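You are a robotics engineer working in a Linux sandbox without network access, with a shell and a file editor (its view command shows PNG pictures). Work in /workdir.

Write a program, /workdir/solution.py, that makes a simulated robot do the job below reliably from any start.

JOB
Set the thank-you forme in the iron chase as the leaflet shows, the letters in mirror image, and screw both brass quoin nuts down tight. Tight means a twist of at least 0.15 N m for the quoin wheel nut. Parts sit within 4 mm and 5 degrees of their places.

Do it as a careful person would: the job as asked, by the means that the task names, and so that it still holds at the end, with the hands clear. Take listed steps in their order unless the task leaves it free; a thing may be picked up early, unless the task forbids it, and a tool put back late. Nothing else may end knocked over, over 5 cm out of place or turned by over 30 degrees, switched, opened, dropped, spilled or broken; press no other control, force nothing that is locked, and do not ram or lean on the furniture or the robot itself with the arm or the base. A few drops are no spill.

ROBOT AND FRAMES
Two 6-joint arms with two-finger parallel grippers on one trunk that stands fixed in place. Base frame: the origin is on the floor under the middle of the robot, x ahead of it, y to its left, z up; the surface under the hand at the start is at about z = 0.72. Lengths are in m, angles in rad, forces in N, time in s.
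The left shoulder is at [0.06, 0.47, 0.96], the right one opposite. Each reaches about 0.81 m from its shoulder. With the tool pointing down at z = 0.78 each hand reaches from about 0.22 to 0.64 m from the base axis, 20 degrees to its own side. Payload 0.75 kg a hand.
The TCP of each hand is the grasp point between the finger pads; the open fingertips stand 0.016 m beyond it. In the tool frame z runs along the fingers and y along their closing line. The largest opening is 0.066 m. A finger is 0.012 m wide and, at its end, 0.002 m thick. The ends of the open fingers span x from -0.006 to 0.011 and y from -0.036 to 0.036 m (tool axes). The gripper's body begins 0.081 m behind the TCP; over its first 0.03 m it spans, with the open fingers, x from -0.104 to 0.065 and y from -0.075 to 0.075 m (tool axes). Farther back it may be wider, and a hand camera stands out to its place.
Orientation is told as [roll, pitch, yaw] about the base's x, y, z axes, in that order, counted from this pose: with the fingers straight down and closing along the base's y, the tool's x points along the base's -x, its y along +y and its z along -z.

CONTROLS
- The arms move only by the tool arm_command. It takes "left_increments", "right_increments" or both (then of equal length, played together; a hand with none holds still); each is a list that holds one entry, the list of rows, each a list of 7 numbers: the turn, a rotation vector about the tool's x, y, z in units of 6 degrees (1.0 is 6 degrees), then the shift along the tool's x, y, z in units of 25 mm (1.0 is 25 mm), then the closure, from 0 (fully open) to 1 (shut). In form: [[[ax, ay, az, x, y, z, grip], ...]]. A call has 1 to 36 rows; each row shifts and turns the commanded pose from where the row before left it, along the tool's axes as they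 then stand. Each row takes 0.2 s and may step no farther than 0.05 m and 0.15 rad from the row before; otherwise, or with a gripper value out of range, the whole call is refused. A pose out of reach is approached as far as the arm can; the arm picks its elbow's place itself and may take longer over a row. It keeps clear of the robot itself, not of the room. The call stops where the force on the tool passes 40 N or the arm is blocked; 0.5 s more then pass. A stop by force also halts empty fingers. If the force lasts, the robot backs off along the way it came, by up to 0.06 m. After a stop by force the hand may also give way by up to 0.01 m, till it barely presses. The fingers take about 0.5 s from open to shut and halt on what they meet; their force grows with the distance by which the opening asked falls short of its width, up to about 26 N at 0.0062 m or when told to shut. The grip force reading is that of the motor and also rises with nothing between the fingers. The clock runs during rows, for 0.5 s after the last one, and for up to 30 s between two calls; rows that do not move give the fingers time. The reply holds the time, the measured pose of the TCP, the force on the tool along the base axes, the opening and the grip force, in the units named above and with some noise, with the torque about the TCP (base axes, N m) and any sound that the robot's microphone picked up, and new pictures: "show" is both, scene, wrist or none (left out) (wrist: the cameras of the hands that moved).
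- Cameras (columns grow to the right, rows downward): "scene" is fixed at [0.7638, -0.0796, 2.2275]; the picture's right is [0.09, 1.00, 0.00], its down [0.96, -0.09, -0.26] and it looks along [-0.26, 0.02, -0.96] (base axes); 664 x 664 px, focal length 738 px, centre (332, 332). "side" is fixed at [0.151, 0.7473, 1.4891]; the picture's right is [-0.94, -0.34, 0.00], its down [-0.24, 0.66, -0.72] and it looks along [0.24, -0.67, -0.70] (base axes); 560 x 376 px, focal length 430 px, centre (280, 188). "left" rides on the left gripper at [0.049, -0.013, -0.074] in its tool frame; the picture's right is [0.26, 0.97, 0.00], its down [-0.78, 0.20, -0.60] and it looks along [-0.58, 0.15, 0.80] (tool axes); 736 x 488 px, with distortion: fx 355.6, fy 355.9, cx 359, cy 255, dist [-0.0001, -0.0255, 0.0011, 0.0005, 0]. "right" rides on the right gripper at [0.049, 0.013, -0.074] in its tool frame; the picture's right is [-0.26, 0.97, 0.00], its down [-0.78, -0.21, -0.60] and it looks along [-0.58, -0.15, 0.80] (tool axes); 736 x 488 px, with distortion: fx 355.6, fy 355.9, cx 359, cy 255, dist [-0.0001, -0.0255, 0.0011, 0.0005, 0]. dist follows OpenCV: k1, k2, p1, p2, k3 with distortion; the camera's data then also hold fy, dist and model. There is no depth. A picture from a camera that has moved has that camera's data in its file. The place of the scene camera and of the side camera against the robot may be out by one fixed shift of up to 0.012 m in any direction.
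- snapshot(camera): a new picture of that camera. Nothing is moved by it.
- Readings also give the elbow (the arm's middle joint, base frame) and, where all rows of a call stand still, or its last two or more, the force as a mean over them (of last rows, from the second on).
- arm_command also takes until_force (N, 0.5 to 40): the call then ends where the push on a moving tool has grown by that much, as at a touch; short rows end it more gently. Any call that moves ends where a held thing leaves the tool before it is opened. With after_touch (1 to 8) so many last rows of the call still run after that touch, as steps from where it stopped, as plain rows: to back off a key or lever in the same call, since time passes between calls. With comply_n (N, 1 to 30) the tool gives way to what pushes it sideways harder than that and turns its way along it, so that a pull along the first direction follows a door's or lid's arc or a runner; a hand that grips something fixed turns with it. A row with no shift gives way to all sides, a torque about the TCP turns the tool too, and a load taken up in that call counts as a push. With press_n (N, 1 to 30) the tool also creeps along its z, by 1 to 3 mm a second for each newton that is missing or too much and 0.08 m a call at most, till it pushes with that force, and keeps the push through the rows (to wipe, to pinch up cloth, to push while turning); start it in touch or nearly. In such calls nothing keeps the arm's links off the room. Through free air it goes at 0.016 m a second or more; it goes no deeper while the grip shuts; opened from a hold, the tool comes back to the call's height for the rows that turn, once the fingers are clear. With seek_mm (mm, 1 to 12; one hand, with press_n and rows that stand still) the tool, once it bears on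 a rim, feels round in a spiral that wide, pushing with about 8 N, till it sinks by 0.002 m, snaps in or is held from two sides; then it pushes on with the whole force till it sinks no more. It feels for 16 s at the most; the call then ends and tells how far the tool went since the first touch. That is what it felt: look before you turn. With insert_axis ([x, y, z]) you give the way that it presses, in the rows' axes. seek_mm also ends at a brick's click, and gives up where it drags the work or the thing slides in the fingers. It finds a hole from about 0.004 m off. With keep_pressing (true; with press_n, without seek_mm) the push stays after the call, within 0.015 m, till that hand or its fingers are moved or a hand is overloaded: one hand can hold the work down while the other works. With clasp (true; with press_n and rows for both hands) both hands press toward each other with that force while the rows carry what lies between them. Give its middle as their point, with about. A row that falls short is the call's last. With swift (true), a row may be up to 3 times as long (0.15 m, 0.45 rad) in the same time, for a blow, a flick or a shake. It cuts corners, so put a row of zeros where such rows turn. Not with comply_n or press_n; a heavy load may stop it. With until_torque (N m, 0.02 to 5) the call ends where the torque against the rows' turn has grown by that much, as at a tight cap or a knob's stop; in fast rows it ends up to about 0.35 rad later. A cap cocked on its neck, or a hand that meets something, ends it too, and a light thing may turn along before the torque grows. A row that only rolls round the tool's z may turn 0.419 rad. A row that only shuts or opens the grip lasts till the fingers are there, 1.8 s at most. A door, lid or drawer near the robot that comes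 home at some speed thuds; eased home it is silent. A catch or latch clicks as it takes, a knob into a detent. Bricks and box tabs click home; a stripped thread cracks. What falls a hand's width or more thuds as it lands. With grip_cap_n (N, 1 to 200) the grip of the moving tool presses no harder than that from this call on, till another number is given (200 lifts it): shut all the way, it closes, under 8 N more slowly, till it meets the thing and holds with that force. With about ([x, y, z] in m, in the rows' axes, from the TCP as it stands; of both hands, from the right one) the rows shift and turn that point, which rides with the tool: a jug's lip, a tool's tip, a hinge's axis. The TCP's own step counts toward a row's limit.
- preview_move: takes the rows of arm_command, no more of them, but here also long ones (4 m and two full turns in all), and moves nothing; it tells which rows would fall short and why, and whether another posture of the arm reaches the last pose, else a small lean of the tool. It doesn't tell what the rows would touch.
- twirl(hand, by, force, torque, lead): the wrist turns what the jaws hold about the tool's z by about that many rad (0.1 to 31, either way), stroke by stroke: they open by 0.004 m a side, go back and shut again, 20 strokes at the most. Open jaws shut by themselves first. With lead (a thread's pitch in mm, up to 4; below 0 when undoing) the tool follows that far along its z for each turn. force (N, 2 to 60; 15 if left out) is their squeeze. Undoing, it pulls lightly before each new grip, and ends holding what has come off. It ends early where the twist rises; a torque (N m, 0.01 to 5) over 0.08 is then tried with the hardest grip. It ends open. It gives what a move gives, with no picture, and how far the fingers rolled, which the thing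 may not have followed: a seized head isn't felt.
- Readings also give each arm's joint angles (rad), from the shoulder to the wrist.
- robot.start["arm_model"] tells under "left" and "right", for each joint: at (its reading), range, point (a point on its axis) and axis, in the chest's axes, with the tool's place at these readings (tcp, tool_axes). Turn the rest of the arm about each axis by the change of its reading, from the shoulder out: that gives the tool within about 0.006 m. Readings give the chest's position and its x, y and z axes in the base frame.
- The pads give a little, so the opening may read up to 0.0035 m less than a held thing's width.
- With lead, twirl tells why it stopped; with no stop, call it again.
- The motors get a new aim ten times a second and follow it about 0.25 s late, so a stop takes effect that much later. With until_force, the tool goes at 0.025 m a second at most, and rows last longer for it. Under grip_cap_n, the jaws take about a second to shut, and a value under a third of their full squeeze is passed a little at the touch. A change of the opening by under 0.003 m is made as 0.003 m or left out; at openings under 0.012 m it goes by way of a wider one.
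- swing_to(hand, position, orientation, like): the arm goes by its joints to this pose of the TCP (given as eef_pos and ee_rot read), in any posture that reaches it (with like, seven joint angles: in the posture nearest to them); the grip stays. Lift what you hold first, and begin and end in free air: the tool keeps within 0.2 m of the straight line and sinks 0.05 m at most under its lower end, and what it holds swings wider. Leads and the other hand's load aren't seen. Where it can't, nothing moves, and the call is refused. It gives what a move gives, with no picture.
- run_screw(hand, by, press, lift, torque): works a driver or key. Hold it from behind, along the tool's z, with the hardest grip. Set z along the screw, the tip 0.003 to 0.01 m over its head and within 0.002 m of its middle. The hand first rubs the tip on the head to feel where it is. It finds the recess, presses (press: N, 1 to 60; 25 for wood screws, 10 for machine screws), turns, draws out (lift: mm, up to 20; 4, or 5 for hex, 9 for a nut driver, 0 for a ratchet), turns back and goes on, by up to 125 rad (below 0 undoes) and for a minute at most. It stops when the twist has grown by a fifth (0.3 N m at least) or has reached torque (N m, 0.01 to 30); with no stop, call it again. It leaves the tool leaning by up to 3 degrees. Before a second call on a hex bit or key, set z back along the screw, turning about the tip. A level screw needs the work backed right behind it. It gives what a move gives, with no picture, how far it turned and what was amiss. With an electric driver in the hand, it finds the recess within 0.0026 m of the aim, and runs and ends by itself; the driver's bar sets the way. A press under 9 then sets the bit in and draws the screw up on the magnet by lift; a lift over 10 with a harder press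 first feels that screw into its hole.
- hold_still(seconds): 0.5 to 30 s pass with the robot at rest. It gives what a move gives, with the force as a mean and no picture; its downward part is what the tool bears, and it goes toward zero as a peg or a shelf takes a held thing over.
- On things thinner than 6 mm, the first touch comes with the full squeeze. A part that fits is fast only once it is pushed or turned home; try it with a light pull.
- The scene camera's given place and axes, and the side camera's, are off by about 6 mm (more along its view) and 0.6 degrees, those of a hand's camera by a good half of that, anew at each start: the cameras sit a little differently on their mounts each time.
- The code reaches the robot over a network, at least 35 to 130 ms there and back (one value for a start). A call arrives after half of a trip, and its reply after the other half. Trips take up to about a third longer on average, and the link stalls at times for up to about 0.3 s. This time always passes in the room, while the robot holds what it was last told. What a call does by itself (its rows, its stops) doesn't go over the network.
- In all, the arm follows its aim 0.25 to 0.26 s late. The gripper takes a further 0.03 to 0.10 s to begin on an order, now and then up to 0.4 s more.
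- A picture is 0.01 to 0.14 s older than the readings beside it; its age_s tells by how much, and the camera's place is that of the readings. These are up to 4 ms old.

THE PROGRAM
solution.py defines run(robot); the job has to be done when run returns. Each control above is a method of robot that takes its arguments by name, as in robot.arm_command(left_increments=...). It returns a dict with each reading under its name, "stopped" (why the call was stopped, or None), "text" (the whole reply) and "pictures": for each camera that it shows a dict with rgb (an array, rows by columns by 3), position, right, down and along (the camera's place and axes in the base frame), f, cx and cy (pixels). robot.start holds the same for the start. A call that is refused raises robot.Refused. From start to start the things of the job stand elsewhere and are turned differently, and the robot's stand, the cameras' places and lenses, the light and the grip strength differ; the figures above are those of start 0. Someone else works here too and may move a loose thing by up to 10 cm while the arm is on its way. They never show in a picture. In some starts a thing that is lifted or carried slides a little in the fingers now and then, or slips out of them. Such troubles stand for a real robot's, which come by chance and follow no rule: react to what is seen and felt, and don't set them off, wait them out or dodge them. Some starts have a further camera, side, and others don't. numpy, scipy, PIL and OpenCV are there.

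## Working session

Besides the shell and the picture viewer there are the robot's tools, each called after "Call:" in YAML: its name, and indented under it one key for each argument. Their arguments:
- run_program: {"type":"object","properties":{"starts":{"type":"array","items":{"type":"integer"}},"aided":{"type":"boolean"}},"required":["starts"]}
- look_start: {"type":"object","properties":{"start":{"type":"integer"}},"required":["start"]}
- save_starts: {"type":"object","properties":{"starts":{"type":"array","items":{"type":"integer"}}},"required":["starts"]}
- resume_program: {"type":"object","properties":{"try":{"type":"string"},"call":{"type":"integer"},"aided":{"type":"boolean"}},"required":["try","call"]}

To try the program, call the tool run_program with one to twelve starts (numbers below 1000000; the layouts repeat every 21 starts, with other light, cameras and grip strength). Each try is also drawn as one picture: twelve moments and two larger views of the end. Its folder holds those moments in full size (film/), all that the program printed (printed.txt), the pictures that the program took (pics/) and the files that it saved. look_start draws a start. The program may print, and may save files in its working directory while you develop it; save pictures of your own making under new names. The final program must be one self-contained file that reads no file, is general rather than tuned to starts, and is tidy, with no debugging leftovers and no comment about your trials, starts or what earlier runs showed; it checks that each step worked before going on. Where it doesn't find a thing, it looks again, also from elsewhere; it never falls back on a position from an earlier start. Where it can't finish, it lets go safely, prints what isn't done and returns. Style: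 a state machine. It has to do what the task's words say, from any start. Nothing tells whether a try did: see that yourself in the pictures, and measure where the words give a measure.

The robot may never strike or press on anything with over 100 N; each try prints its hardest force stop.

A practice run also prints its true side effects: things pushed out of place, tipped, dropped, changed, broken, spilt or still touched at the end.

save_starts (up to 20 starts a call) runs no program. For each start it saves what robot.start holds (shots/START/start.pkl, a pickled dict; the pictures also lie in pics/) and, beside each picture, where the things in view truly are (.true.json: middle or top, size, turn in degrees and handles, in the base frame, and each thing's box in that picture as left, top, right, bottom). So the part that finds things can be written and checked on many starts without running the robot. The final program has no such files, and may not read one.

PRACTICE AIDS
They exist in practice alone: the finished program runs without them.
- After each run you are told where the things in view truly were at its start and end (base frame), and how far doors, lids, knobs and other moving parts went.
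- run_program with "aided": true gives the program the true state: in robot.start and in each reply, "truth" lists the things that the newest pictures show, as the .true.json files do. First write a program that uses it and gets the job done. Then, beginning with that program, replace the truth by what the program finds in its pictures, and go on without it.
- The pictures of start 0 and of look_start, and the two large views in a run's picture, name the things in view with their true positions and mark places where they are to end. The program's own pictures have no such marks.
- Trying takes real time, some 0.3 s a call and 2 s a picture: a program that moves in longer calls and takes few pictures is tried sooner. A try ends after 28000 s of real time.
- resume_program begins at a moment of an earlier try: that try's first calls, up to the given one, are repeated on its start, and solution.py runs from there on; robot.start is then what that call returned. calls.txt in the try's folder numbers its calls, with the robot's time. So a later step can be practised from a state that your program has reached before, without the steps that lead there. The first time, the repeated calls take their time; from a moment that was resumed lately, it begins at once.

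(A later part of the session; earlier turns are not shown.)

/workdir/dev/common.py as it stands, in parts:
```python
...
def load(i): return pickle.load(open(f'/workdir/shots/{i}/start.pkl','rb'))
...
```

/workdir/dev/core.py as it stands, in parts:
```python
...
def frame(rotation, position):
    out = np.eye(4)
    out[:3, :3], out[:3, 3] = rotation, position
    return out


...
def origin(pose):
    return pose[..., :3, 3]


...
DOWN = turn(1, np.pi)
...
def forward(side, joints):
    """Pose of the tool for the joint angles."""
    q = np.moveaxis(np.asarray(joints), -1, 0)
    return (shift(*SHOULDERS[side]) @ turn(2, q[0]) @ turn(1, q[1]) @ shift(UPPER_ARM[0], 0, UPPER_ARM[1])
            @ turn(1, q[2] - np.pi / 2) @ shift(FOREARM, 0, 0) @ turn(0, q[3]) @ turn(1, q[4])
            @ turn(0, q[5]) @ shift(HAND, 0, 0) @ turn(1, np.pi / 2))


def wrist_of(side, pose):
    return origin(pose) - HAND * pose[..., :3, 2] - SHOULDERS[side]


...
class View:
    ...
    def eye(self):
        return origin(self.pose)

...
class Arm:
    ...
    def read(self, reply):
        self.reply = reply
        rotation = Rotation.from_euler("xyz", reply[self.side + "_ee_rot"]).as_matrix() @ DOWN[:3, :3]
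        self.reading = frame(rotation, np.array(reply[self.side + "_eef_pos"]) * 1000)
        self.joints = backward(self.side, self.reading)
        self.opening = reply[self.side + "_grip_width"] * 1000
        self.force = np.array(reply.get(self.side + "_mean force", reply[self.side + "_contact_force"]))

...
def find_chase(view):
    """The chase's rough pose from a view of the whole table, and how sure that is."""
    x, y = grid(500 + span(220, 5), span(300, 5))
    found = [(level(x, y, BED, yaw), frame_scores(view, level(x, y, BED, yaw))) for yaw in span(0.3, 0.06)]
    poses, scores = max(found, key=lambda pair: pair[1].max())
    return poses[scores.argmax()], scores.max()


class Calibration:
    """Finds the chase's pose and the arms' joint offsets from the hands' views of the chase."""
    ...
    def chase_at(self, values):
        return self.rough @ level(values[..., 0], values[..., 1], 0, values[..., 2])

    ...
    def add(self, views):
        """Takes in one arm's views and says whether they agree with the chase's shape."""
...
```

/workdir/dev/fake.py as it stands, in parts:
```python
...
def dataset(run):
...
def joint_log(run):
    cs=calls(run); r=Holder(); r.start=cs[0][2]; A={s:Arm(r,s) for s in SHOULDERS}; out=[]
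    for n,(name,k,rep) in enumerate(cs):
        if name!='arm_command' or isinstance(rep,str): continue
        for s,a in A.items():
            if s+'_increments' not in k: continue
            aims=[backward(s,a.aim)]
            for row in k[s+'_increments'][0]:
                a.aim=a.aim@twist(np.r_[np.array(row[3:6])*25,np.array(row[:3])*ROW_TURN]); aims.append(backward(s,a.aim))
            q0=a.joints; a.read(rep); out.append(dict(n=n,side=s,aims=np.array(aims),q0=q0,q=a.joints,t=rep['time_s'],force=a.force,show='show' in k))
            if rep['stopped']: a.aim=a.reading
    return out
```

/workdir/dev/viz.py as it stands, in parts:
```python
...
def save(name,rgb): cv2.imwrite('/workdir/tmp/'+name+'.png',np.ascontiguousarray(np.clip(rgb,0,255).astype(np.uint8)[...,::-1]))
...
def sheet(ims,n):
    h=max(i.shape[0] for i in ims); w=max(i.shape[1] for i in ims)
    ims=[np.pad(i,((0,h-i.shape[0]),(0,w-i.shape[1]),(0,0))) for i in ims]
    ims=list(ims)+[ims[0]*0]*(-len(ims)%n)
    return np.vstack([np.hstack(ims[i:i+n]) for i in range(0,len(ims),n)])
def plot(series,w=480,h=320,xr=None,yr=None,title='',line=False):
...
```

```bash
cd /workdir/dev; python - <<'E'
s=open('fake.py').read()
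s=s.replace("""        if name!='arm_command' or""","""        if name=='swing_to' and not isinstance(rep,str):
            A[k['hand']].aim=frame(Rotation.from_euler('xyz',k['orientation']).as_matrix()@DOWN[:3,:3],np.array(k['position'])*1000); A[k['hand']].read(rep)
        if name!='arm_command' or""").replace("force=a.force,","force=a.force,raw=np.array(rep[s+'_joint angles'])[[0,1,3,4,5,6]]*([-1,1,1,-1,1,-1] if s=='left' else 1),")
open('fake.py','w').write(s)
E
cat > t10.py <<'E'
from fake import *
from viz import *
ims=[]
for k,s in ((0,'left'),(10,'right'),(19,'left')):
    N={n for n,a,t in pickle.load(open(f'../runs/008_start{k}/tags.pkl','rb')) if t=='ramp' and a==s}
    L=[d for d in joint_log(f'008_start{k}') if d['n'] in N]; a=np.array([d['aims'][-1] for d in L]); q=np.array([d['raw'] for d in L]); m=a.mean(0)
    ims+=[plot([(range(50),(a-m)[:,j]*1000),(range(50),(q-m)[:,j]*1000)],400,280,title=f'{k} J{j+1}',line=True) for j in range(6)]
save('a',sheet([ims[i+6*j] for i in range(6) for j in range(3)],3))
E
python t10.py
```

```text
(no output)
```

View /workdir/tmp/a.png

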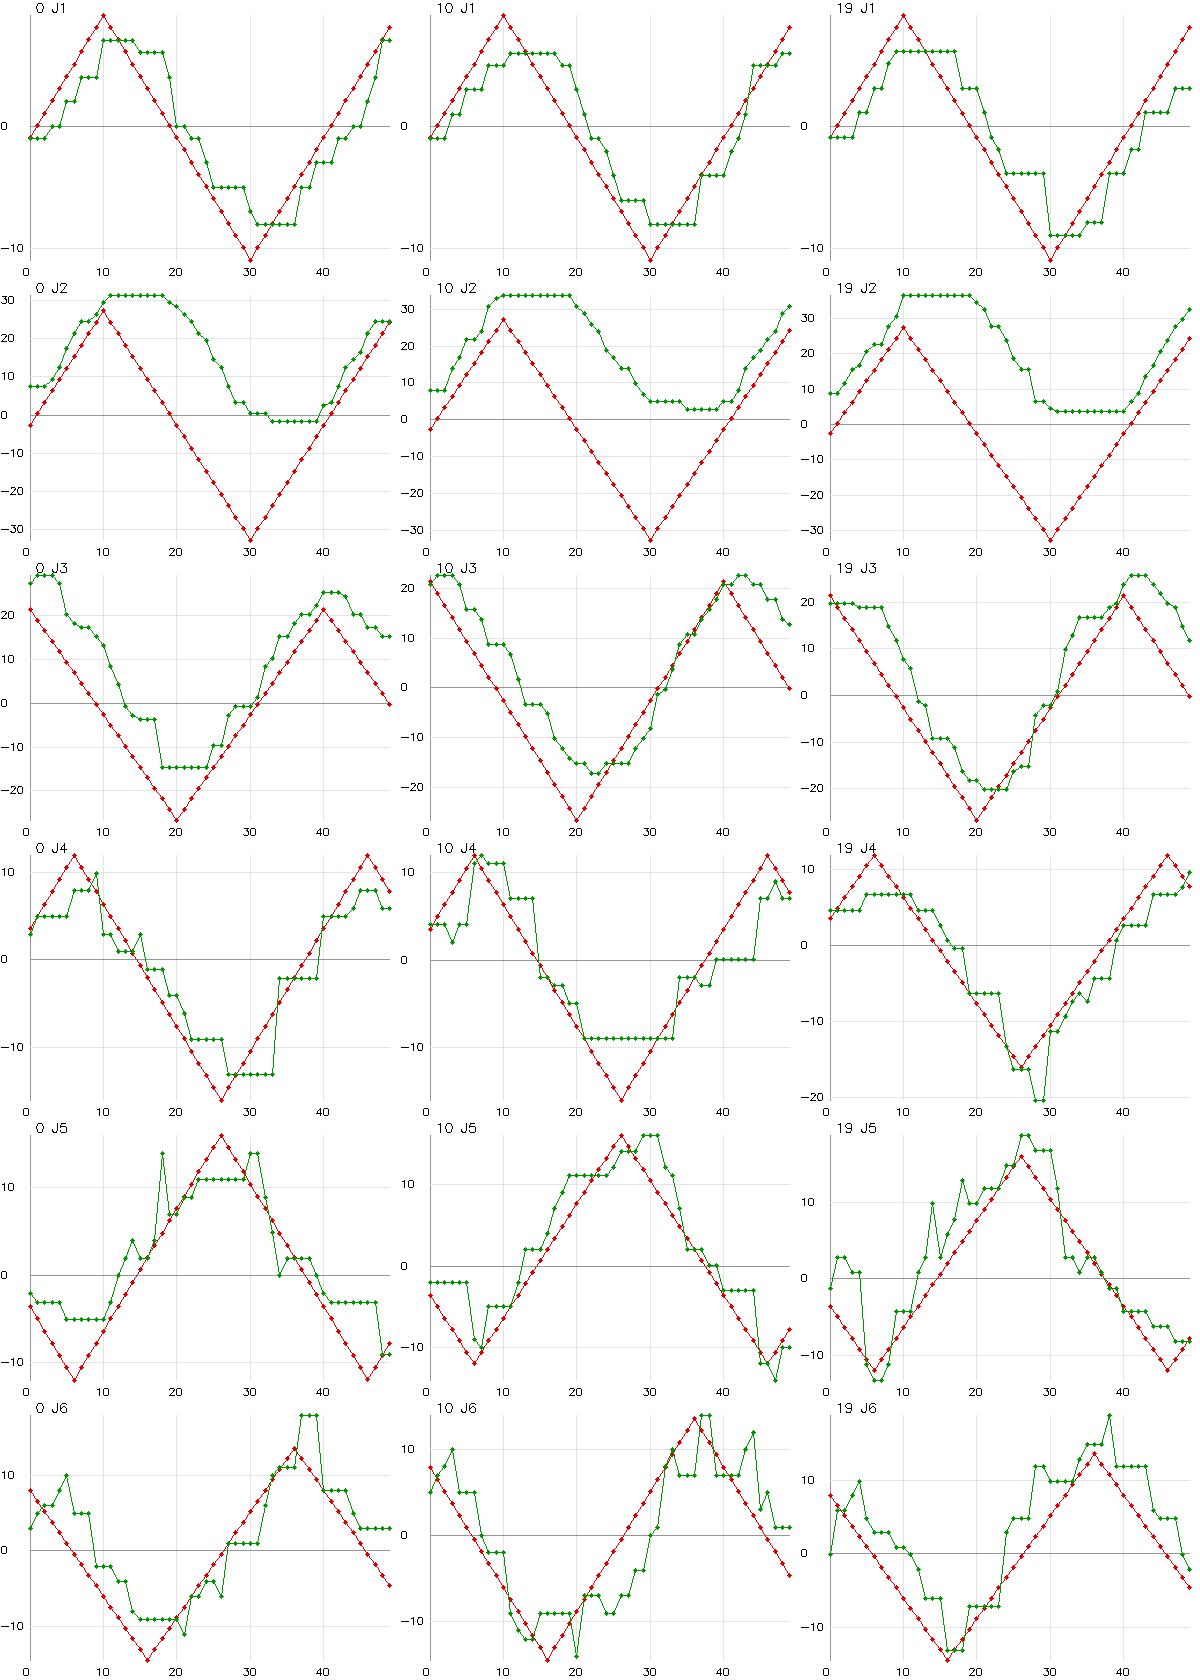

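```bash
cd /workdir/dev; cat > t11.py <<'E'
from fake import *
from viz import *
np.set_printoptions(precision=1,suppress=True,linewidth=200)
def basis(q):
    def U(q):
        T=forward('left',q); return np.array([(59.55*-np.sin(q[1])+300*np.cos(q[1]))/300,wrist_of('left',T)[2]/300,T[2,2],T[2,0]])
    return np.array([(U(q+d)-U(q))/1e-5 for d in np.eye(6)*1e-5])
D=[]
for k in (0,10,19):
    for d in joint_log(f'008_start{k}'):
        if len(d['aims'])>4: d['g']=(k,d['side']); d['B']=basis(d['q']); D.append(d)
G=sorted({d['g'] for d in D}); ims=[]
for j in range(6):
    S=[d for d in D if abs(d['aims'][-1]-d['aims'][-4])[j]>.005 and d['q'][2]>.5]
    sg=np.array([np.sign((d['aims'][-1]-d['aims'][-4])[j]) for d in S])
    B=np.array([d['B'][j] for d in S]); y=np.array([(d['aims'][-1]-d['raw'])[j] for d in S])*1000; tau=B@[1,1,.3,0]
    X=np.c_[sg,tau,sg*abs(tau),np.ones(len(S))]
    c=least_squares(lambda c:np.r_[X@c-y,c*.05],np.zeros(X.shape[1]),loss='soft_l1',f_scale=2).x; r=y-X@c
    print('J',j+1,len(S),c,'rms',r.std().round(1),'groups',np.array([r[[d['g']==g for d in S]].mean() for g in G]),np.array([(r*sg)[[d['g']==g for d in S]].mean() for g in G]))
    ims.append(plot([((tau+(np.random.rand(len(S))*.1 if j in(0,5) else 0))[m],y[m]) for m in (sg>0,sg<0)],520,350,title=f'J{j+1}'))
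save('a',sheet(ims,3))
E
cat > t10.py <<'E'
from fake import *
from viz import *
import time,sys
np.set_printoptions(precision=1,suppress=True,linewidth=200)
for k in sys.argv[1:]:
    A,views,scene=dataset(f'008_start{k}'); T,_=find_chase(scene); C=Calibration(T); print(k,origin(T))
    for s in A:
        t=time.time(); V=views(lambda t:t=='chase',s); ok=C.add(V); f=C.found
        print(s,len(V),ok,round(time.time()-t,1),round(f.share,2),f.matched,origin(C.chase_at(f.values)),f.values[2:]*1000)
E
python t11.py & python t10.py 0 10 19; wait
```

```text
J 1 174 [ 2.2  0.   0.  -0.1] rms 2.2 groups [-0.4  0.9  0.9 -0.6 -0.1 -0.2] [ 0.4 -0.2 -0.6  0.2 -0.1  0.5]
J 2 151 [ 1.1  6.3  5.7 -5.4] rms 4.6 groups [ 1.8  1.6 -0.9 -0.5 -1.7  2. ] [ 0.6 -0.6 -0.1 -1.2  0.2 -0.2]
J 3 159 [-1.4  7.7  9.6 -0.9] rms 8.9 groups [-3.7 -4.2 -0.2  3.3  4.  -3.6] [-1.2  1.  -0.4 -2.2 -1.9  3. ]
J 4 147 [ 2.5 26.   2.5 -0.1] rms 3.0 groups [-0.1  0.3 -1.2  0.4 -0.1  0.2] [ 0.5 -1.6  0.5 -0.1 -0.  -0. ]
J 5 182 [ 4.7  0.1 -5.7 -0.1] rms 5.6 groups [ 1.3  2.1 -0.3 -2.8 -0.5  2.2] [-0.3  1.6  0.9 -1.4  0.6 -0.1]
J 6 172 [ 2.8 -0.   0.  -0.2] rms 3.4 groups [-1.7  1.4 -0.7 -0.  -1.6  2.3] [ 0.9 -1.   0.5  0.2  0.5  0. ]
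0 [500.  -65.  724.8]
left 21 False 2.6 0.68 1766 [479.4 -77.8 724.8] [ 16.6   1.    7.2  -7.  -16.1  -7.6 -58.1   0.    0.    0.    0.    0.    0. ]
right 21 True 2.6 0.95 2265 [487.9 -78.6 724.8] [ -4.9   0.    0.    0.    0.    0.    0.    0.6   1.2   2.6 -18.7 -37.2  30.8]
10 [ 540.  -130.   724.8]
left 21 True 2.4 0.82 2230 [ 541.5 -113.3  724.8] [11.4 -2.6 10.5 -4.8 72.4 -9.1 42.9  0.   0.   0.   0.   0.   0. ]
right 21 True 3.3 0.85 4487 [ 528.6 -124.7  724.8] [ -5.6 -25.   13.4  -9.8  71.5  -7.8  38.9  10.7   2.2  -0.5 -23.5  -2.    1.7]
19 [545.  -25.  724.8]
left 21 True 2.4 0.87 2113 [526.4 -25.3 724.8] [ -2.8   1.6   2.2   0.1  -6.1  10.3 -99.    0.    0.    0.    0.    0.    0. ]
right 21 True 4.0 0.84 4112 [525.3 -26.4 724.8] [  -2.9   -0.7    2.2    0.1   -6.2   10.1 -100.7  -15.5   -0.5   -0.4   33.1   37.2   52.4]
```

View /workdir/tmp/a.png

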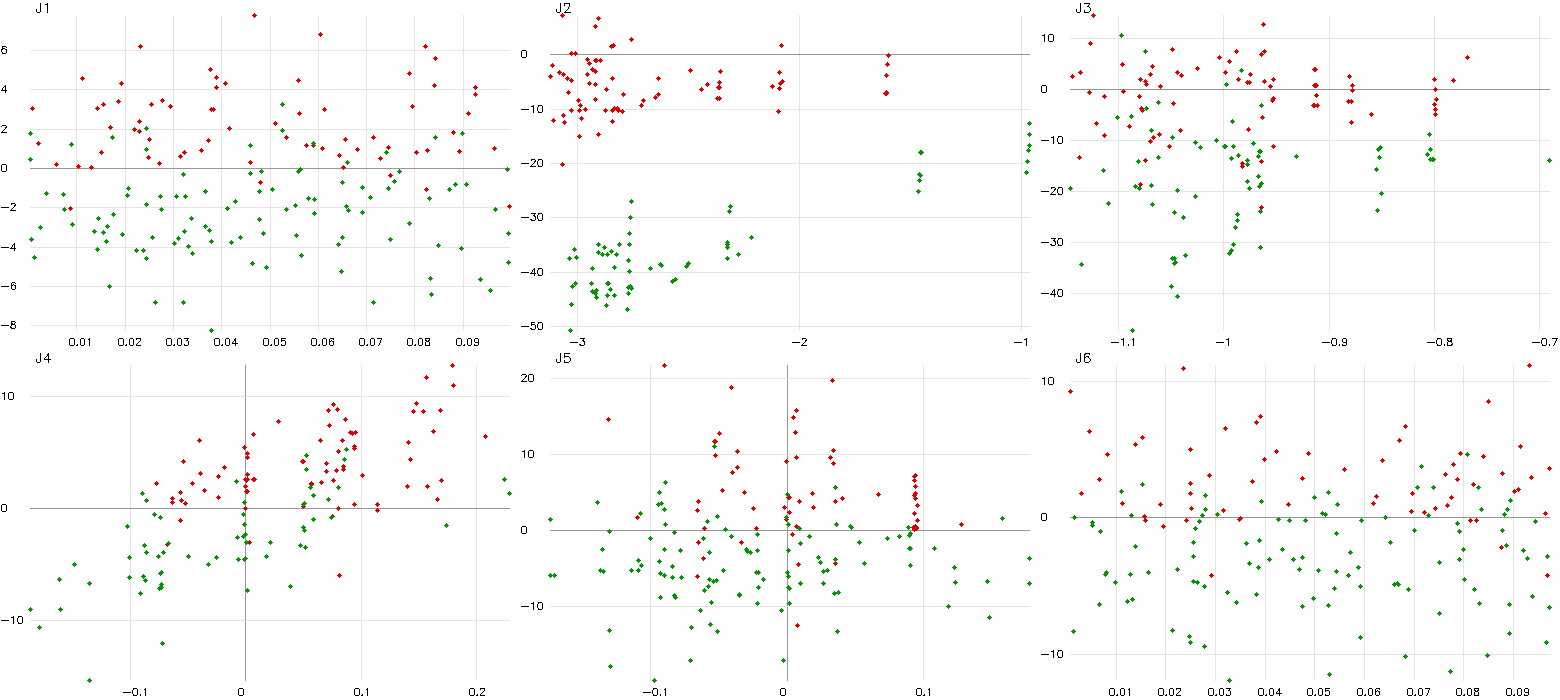

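```bash
cd /workdir; ls; ls src dev runs; wc -l src/*.py
```

```text
dev
pics
runs
shots
solution.py
src
start0
tmp
dev:
arm0.py
base0.py
build.py
common.py
core.py
exp1.py
fake.py
hook.py
kin.py
sfm.py
t1.py
t10.py
t11.py
t2.py
t3.py
t4.py
t5.py
t6.py
t7.py
t8.py
t9.py
viz.py

runs:
002_start0
003_start0
004_start0
004_start1
005_start0
005_start2
005_start5
007_start0
007_start10
007_start12
007_start19
007_start3
007_start8
008_start0
008_start10
008_start19

src:
00_head.py
10_geometry.py
20_kinematics.py
30_sight.py
40_arm.py
50_chase.py
70_room.py
   14 src/00_head.py
  101 src/10_geometry.py
   71 src/20_kinematics.py
  213 src/30_sight.py
  178 src/40_arm.py
  102 src/50_chase.py
   93 src/70_room.py
  772 total
```

```bash
cd /workdir; cat src/00_head.py src/10_geometry.py src/20_kinematics.py src/30_sight.py
```

```text
"""Sets the thank-you forme in the chase and screws both quoin nuts down.

Lengths are in mm, angles in rad, poses are 4 x 4 matrices in the base frame.
A part's frame lies in the middle of its underside, with x along its length.
The chase's frame lies in the middle of its bed, x away from the robot.
"""
import itertools
from dataclasses import dataclass

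import cv2
import numpy as np
from scipy import ndimage
from scipy.optimize import least_squares
from scipy.spatial.transform import Rotation
# ---------------------------------------------------------------- geometry

def turn(axis, angle):
    """Rotation about axis 0, 1 or 2; the angle may be an array."""
    angle = np.asarray(angle, float)
    out = np.tile(np.eye(4), angle.shape + (1, 1))
    i, j = (axis + 1) % 3, (axis + 2) % 3
    out[..., i, i] = out[..., j, j] = np.cos(angle)
    out[..., j, i] = np.sin(angle)
    out[..., i, j] = -np.sin(angle)
    return out


def shift(x, y, z):
    """Translation; the lengths may be arrays."""
    offset = np.stack(np.broadcast_arrays(x, y, z), -1)
    out = np.tile(np.eye(4), offset.shape[:-1] + (1, 1))
    out[..., :3, 3] = offset
    return out


def level(x, y, z, yaw):
    return shift(x, y, z) @ turn(2, yaw)


def frame(rotation, position):
    out = np.eye(4)
    out[:3, :3], out[:3, 3] = rotation, position
    return out


def twist(vector):
    """Pose from a translation and a rotation vector."""
    return frame(Rotation.from_rotvec(vector[3:]).as_matrix(), vector[:3])


def untwist(pose):
    return np.r_[pose[:3, 3], Rotation.from_matrix(pose[:3, :3]).as_rotvec()]


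def inverse(pose):
    return np.linalg.inv(pose)


def moved(pose, points):
    return points @ np.swapaxes(pose[..., :3, :3], -1, -2) + pose[..., None, :3, 3]


def origin(pose):
    return pose[..., :3, 3]


def heading(pose):
    return np.arctan2(-pose[..., 0, 1], pose[..., 1, 1])


def wrap(angle, period=2 * np.pi):
    return (angle + period / 2) % period - period / 2


def length(vectors):
    return np.linalg.norm(vectors, axis=-1)


def grid(*axes):
    """All combinations of the axes' values, one array for each axis."""
    return [a.ravel() for a in np.meshgrid(*axes, indexing="ij")]


def span(reach, step):
    """Values from -reach to reach that include zero."""
    return np.arange(-round(reach / step), round(reach / step) + 1) * float(step)


@dataclass
class Box:
    """A box that stands on the origin of its pose."""
    pose: np.ndarray
    size: tuple

    def local(self, points):
        return moved(inverse(self.pose), points) - [0, 0, self.size[2] / 2]

    def distance(self, points):
        beyond = np.abs(self.local(points)) - np.array(self.size) / 2
        return length(np.maximum(beyond, 0)) + np.minimum(beyond.max(-1), 0)

    def crossed(self, eye, points):
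        """Where the lines from the eye to the points enter the box: 0 at the eye, 1 at the point."""
        start = self.local(eye[None])
        way = self.local(points) - start + 1e-9
        half = np.sign(way) * self.size / 2
        enter, leave = ((-half - start) / way).max(-1), ((half - start) / way).min(-1)
        return np.where((enter < leave) & (leave > 0), enter, np.inf)

    def surface(self, step):
        """Points on the box's edges."""
        ticks = [np.linspace(-s / 2, s / 2, int(s / step) + 2) for s in self.size]
        points = np.stack(grid(*ticks), -1)
        on_faces = np.isclose(np.abs(points), np.array(self.size) / 2).sum(1)
        return moved(self.pose, points[on_faces >= 2] + [0, 0, self.size[2] / 2])
# -------------------------------------------------------------- kinematics

SHOULDERS = {"left": np.array([60.0, 470.0, 960.0]), "right": np.array([60.0, -470.0, 960.0])}
UPPER_ARM = (59.55, 300.0)
FOREARM = 300.0
HAND = 199.7
JOINT_LOW = np.array([-3.054, -1.815, 0.38, -3.054, 0.2, -3.054])
JOINT_HIGH = np.array([3.054, 1.2217, 3.106, 3.054, 2.199, 3.054])
DOWN = turn(1, np.pi)
FULL_OPENING = 66.0
TIP = np.array([2.6, 0.0, 16.25])


def forward(side, joints):
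    """Pose of the tool for the joint angles."""
    q = np.moveaxis(np.asarray(joints), -1, 0)
    return (shift(*SHOULDERS[side]) @ turn(2, q[0]) @ turn(1, q[1]) @ shift(UPPER_ARM[0], 0, UPPER_ARM[1])
            @ turn(1, q[2] - np.pi / 2) @ shift(FOREARM, 0, 0) @ turn(0, q[3]) @ turn(1, q[4])
            @ turn(0, q[5]) @ shift(HAND, 0, 0) @ turn(1, np.pi / 2))


def wrist_of(side, pose):
    return origin(pose) - HAND * pose[..., :3, 2] - SHOULDERS[side]


def backward(side, pose):
    """Joint angles for a tool pose, elbow up; out of reach, the elbow comes out straight."""
    wrist = wrist_of(side, pose)
    upper, crook, far = np.hypot(*UPPER_ARM), np.arctan2(*UPPER_ARM), length(wrist)
    waist = np.arctan2(wrist[..., 1], wrist[..., 0])
    shoulder = (np.arccos(wrist[..., 2] / far) - crook
                - np.arccos(np.clip((upper ** 2 + far ** 2 - FOREARM ** 2) / (2 * upper * far), -1, 1)))
    elbow = np.pi + crook - np.arccos(np.clip((upper ** 2 + FOREARM ** 2 - far ** 2) / (2 * upper * FOREARM), -1, 1))
    rest = turn(1, np.pi / 2 - shoulder - elbow) @ turn(2, -waist) @ pose @ turn(1, -np.pi / 2)
    return np.stack([waist, shoulder, elbow, np.arctan2(rest[..., 1, 0], -rest[..., 2, 0]),
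                     np.arccos(np.clip(rest[..., 0, 0], -1, 1)), np.arctan2(rest[..., 0, 1], rest[..., 0, 2])], -1)


def hand_pose(x, y, z, yaw, lean=0.0, roll=0.0):
    """Tool pose with the fingertips at a point, pointing down but for a lean towards yaw and a roll about it."""
    return level(x, y, z, yaw) @ turn(1, -np.asarray(lean)) @ turn(0, roll) @ DOWN @ shift(*-TIP)


def tip_of(pose):
    return origin(pose @ shift(*TIP))


def raised(pose, height):
    return shift(0, 0, height) @ pose


def sweep(side, start, end, steps, bulge=0.0):
    """Poses from start to end with the wrist on an arc about the shoulder and the hand turning about the vertical."""
    keys = []
    for pose in (start, end):
        wrist = wrist_of(side, pose)
        waist = np.arctan2(wrist[1], wrist[0])
        roll, pitch, yaw = Rotation.from_matrix((pose @ DOWN)[:3, :3]).as_euler("xyz")
        keys.append(np.array([waist, length(wrist[:2]), tip_of(pose)[2], wrap(yaw - waist), pitch, roll]))
    waist, radius, height, yaw, pitch, roll = (keys[0] + np.outer(steps, keys[1] - keys[0])).T
    x, y, _ = SHOULDERS[side]
    radius += bulge * np.sin(np.pi * steps)
    poses = (level(x + radius * np.cos(waist), y + radius * np.sin(waist), 0, waist + yaw)
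             @ turn(1, pitch) @ turn(0, roll) @ DOWN @ shift(0, 0, HAND))
    return raised(poses, height - tip_of(poses)[:, 2])


def straight(start, end, steps):
    """Poses from start to end with the tool on a straight line."""
    change = untwist(inverse(start) @ end)
    return np.array([start @ twist(change * step) for step in steps])
# ------------------------------------------------------------------- sight

BRIGHT = np.array([1.0, 1.0, 1.0]) / 3
YELLOW = np.array([0.0, 1.0, -1.0])
WARM = np.array([1.0, 0.0, -1.0])


@dataclass
class Outline:
    """Points on edges; across each edge, going outward, the colour rises along contrast."""
    points: np.ndarray
    along: np.ndarray
    outward: np.ndarray
    contrast: np.ndarray
    either_way: np.ndarray

    def __getitem__(self, keep):
        return Outline(*(field[keep] for field in vars(self).values()))

    def __add__(self, other):
        return Outline(*(np.concatenate(pair) for pair in zip(vars(self).values(), vars(other).values())))

    def placed(self, pose):
        rotation = pose[:3, :3].T
        return Outline(moved(pose, self.points), self.along @ rotation, self.outward @ rotation,
                       self.contrast, self.either_way)

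    def faces(self, eye):
        return ((eye - self.points) * self.outward).sum(1) > 0

    def silhouette(self, eye, depth):
        """The outline of a prism with this top rim: its foot where the wall is in view."""
        return Outline(self.points - np.outer(self.faces(eye), [0, 0, depth]), self.along, self.outward,
                       self.contrast, self.either_way)


def rim(corners, z, step, contrast, either_way=False):
    """Outline of a level polygon, counter-clockwise about its inside."""
    corners = np.c_[corners, np.full(len(corners), z)]
    points, along = [], []
    for start, end in zip(corners, np.roll(corners, -1, 0)):
        count = max(1, round(length(end - start) / step))
        points.append(start + np.outer((np.arange(count) + 0.5) / count, end - start))
        along.append(np.tile((end - start) / length(end - start), (count, 1)))
    points, along = np.concatenate(points), np.concatenate(along)
    return Outline(points, along, np.cross(along, [0, 0, 1]), np.tile(contrast, (len(points), 1)),
                   np.full(len(points), either_way))


def rectangle(long, wide):
    return np.array([[1, 1], [-1, 1], [-1, -1], [1, -1]]) * [long / 2, wide / 2]


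def circle(diameter, count):
    angles = np.arange(count) * 2 * np.pi / count
    return np.c_[np.cos(angles), np.sin(angles)] * diameter / 2 / np.cos(np.pi / count)


class View:
    """A picture and the pose of its camera (right, down, along)."""

    def __init__(self, picture, pose=None, balance=1.0):
        axes = np.array([picture["right"], picture["down"], picture["along"]]).T
        self.pose = frame(axes, np.array(picture["position"]) * 1000) if pose is None else pose
        self.rgb = cv2.GaussianBlur((picture["rgb"] * balance).astype(np.float32), (0, 0), 0.7)
        self.focal = np.array([picture["f"], picture.get("fy", picture["f"])])
        self.centre = np.array([picture["cx"], picture["cy"]])
        self.distortion = picture.get("dist", np.zeros(5))
        self.free = np.zeros(self.rgb.shape[:2], np.uint8)
        self.free[3:-3, 3:-3] = 1

    @property
    def eye(self):
        return origin(self.pose)

    def project(self, points):
        local = (points - self.eye) @ self.pose[:3, :3]
        x, y = (local[..., i] / np.maximum(local[..., 2], 1.0) for i in (0, 1))
        k1, k2, p1, p2, k3 = self.distortion
        r2 = np.minimum(x * x + y * y, 2.0)
        gain = 1 + r2 * (k1 + r2 * (k2 + r2 * k3))
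        bent = [x * gain + 2 * p1 * x * y + p2 * (r2 + 2 * x * x), y * gain + p1 * (r2 + 2 * y * y) + 2 * p2 * x * y]
        return np.clip(np.stack(bent, -1) * self.focal + self.centre, -9000, 9000)

    def rays(self, pixels):
        """Unit vectors through these pixels, in the camera's own frame."""
        plain = ((pixels - self.centre) / self.focal).reshape(-1, 1, 2)
        plain = cv2.undistortPoints(plain.astype(float), np.eye(3), np.array(self.distortion, float)).reshape(-1, 2)
        rays = np.c_[plain, np.ones(len(plain))]
        return (rays / length(rays)[:, None]).reshape(pixels.shape[:-1] + (3,))

    def on_level(self, pixels, z):
        """The points at height z that show at these pixels."""
        rays = self.rays(pixels) @ self.pose[:3, :3].T
        return self.eye + rays * ((z - self.eye[2]) / np.minimum(rays[..., 2], -1e-3))[..., None]

    def segments(self):
        """The ends of the long straight edges in the picture."""
        grey = np.clip(20 * np.sqrt(self.rgb @ BRIGHT), 0, 255).astype(np.uint8)
        lines = cv2.createLineSegmentDetector().detect(grey)[0]
        ends = np.zeros((0, 2, 2)) if lines is None else lines.reshape(-1, 2, 2).astype(float)
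        return ends[(length(ends[:, 0] - ends[:, 1]) > 30) & (self.sample(self.free, ends.mean(1)) > 0)]

    def hide(self, points, margin):
        """Blinds the view to the hull of these points."""
        hull = cv2.convexHull(np.round(self.project(points)).astype(np.int32))
        cv2.fillConvexPoly(self.free, hull, 0)
        cv2.polylines(self.free, [hull], True, 0, 2 * margin + 1)

    @staticmethod
    def sample(image, pixels):
        flat = pixels.reshape(-1, 2).astype(np.float32)
        rows = np.resize(flat, (len(flat) // 1024 + 1, 1024, 2))
        values = cv2.remap(image, rows, None, cv2.INTER_LINEAR).reshape((-1,) + image.shape[2:])
        return values[:len(flat)].reshape(pixels.shape[:-1] + image.shape[2:])

    def colours(self, points):
        return self.sample(self.rgb, self.project(points))

    def sees(self, points, blockers=()):
        seen = self.sample(self.free, self.project(points)) > 0
        for box in blockers:
            seen &= box.crossed(self.eye, points) > 0.985
        return seen

    def normals(self, outline):
        """Where an outline lies in the picture, with its direction and its outward normal there."""
        pixels = self.project(outline.points)
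        along = self.project(outline.points + 0.1 * outline.along) - pixels
        along /= length(along)[:, None] + 1e-12
        normal = along[:, ::-1] * [1, -1]
        outward = self.project(outline.points + 0.1 * outline.outward) - pixels
        return pixels, along, normal * np.sign((outward * normal).sum(1))[:, None]

    def edges(self, outline, reach):
        """For each point the strongest edge within reach (px): its pixel, its normal and whether it is clear."""
        pixels, along, normal = self.normals(outline)
        across = np.arange(-reach - 1, reach + 2)
        strips = (pixels[:, None, None] + across[:, None, None] * normal[:, None, None]
                  + np.arange(-2, 3)[:, None] * along[:, None, None])
        profile = (self.sample(self.rgb, strips).mean(2) * outline.contrast[:, None]).sum(2)
        slope = profile[:, 2:] - profile[:, :-2]
        slope = np.where(outline.either_way[:, None], np.abs(slope), slope)
        slope *= self.sample(self.free, strips[:, 1:-1, 2])
        before, middle, after = slope[:, :-2], slope[:, 1:-1], slope[:, 2:]
        peaks = np.where((middle >= before) & (middle > after), middle, 0)
        best = (np.sqrt(np.maximum(peaks, 0)) * (1 - 0.5 * (across[2:-2] / reach) ** 2)).argmax(1)
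        before, middle, after, peak = (a[np.arange(len(best)), best] for a in (before, middle, after, peaks))
        offset = across[2:-2][best] + np.clip(0.5 * (after - before) / (2 * middle - before - after + 1e-6), -1, 1)
        return pixels + offset[:, None] * normal, normal, peak > 2.5


@dataclass
class Fit:
    values: np.ndarray
    doubt: np.ndarray
    matched: int
    share: float
    pose: np.ndarray


def visible_outline(view, shape, pose, blockers=()):
    outline = shape(moved(inverse(pose), view.eye[None])[0])
    return outline[view.sees(moved(pose, outline.points), blockers)]


def fit(views, shape, poses_of, spread, reaches, start=None, blockers=()):
    """Finds the values for which the shape, at poses_of(values) in the views, lies on their edges.

    The values are taken to lie about spread from zero. Edges are sought within each of the reaches (px) in turn.
    """
    spread = np.maximum(spread, 1e-6)
    values = np.zeros(len(spread)) if start is None else start
    prior = np.diag(1 / spread ** 2)

    def misses(trial):
        return np.concatenate([((view.project(moved(pose, points)) - pixels) * normal).sum(1)
                               for pose, (view, points, pixels, normal) in zip(poses_of(trial), matches)])

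    for reach in reaches:
        matches, expected = [], 0
        for view, pose in zip(views, poses_of(values)):
            outline = visible_outline(view, shape, pose, blockers)
            pixels, normal, clear = view.edges(outline.placed(pose), reach)
            matches.append((view, outline.points[clear], pixels[clear], normal[clear]))
            expected += len(clear)
        errors = misses(values)
        slopes = np.array([(misses(values + nudge) - errors) / nudge.sum() for nudge in np.diag(spread / 1000)]).T
        for scale in (reach, reach / 1.5, reach / 2, reach / 3):
            weighted = slopes.T / (1 + (errors / scale) ** 2) ** 2
            information = weighted @ slopes + prior
            step = -np.linalg.solve(information, weighted @ errors + prior @ values)
            values, errors = values + step, errors + slopes @ step
    matched = int((np.abs(errors) < reaches[-1] / 3).sum())
    return Fit(values, np.sqrt(np.diag(np.linalg.inv(information))), matched, matched / max(expected, 1),
               poses_of(values)[0])


def fit_pose(views, shape, guess, spread, reaches=(8, 5, 3, 3), blockers=()):
    """Fits a pose that lies within about spread of the guess, along and about the guess's own axes."""
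    return fit(views, shape, lambda values: [guess @ twist(values)] * len(views), np.array(spread, float), reaches,
               blockers=blockers)


def search(view, shape, guess, changes, blur, blockers=()):
    """How well the shape's outline meets edges in the view, for each of the guess's changes."""
    outline = visible_outline(view, shape, guess, blockers)
    normal = view.normals(outline.placed(guess))[2] * blur
    pixels = view.project(moved(guess @ changes, outline.points))
    rise = ((view.sample(view.rgb, pixels + normal) - view.sample(view.rgb, pixels - normal)) * outline.contrast).sum(-1)
    rise = np.where(outline.either_way, np.abs(rise), rise)
    free = view.sample(view.free, pixels + normal) * view.sample(view.free, pixels - normal)
    return (np.tanh(rise / 20) * free).sum(-1) / max(len(normal), 1)
```

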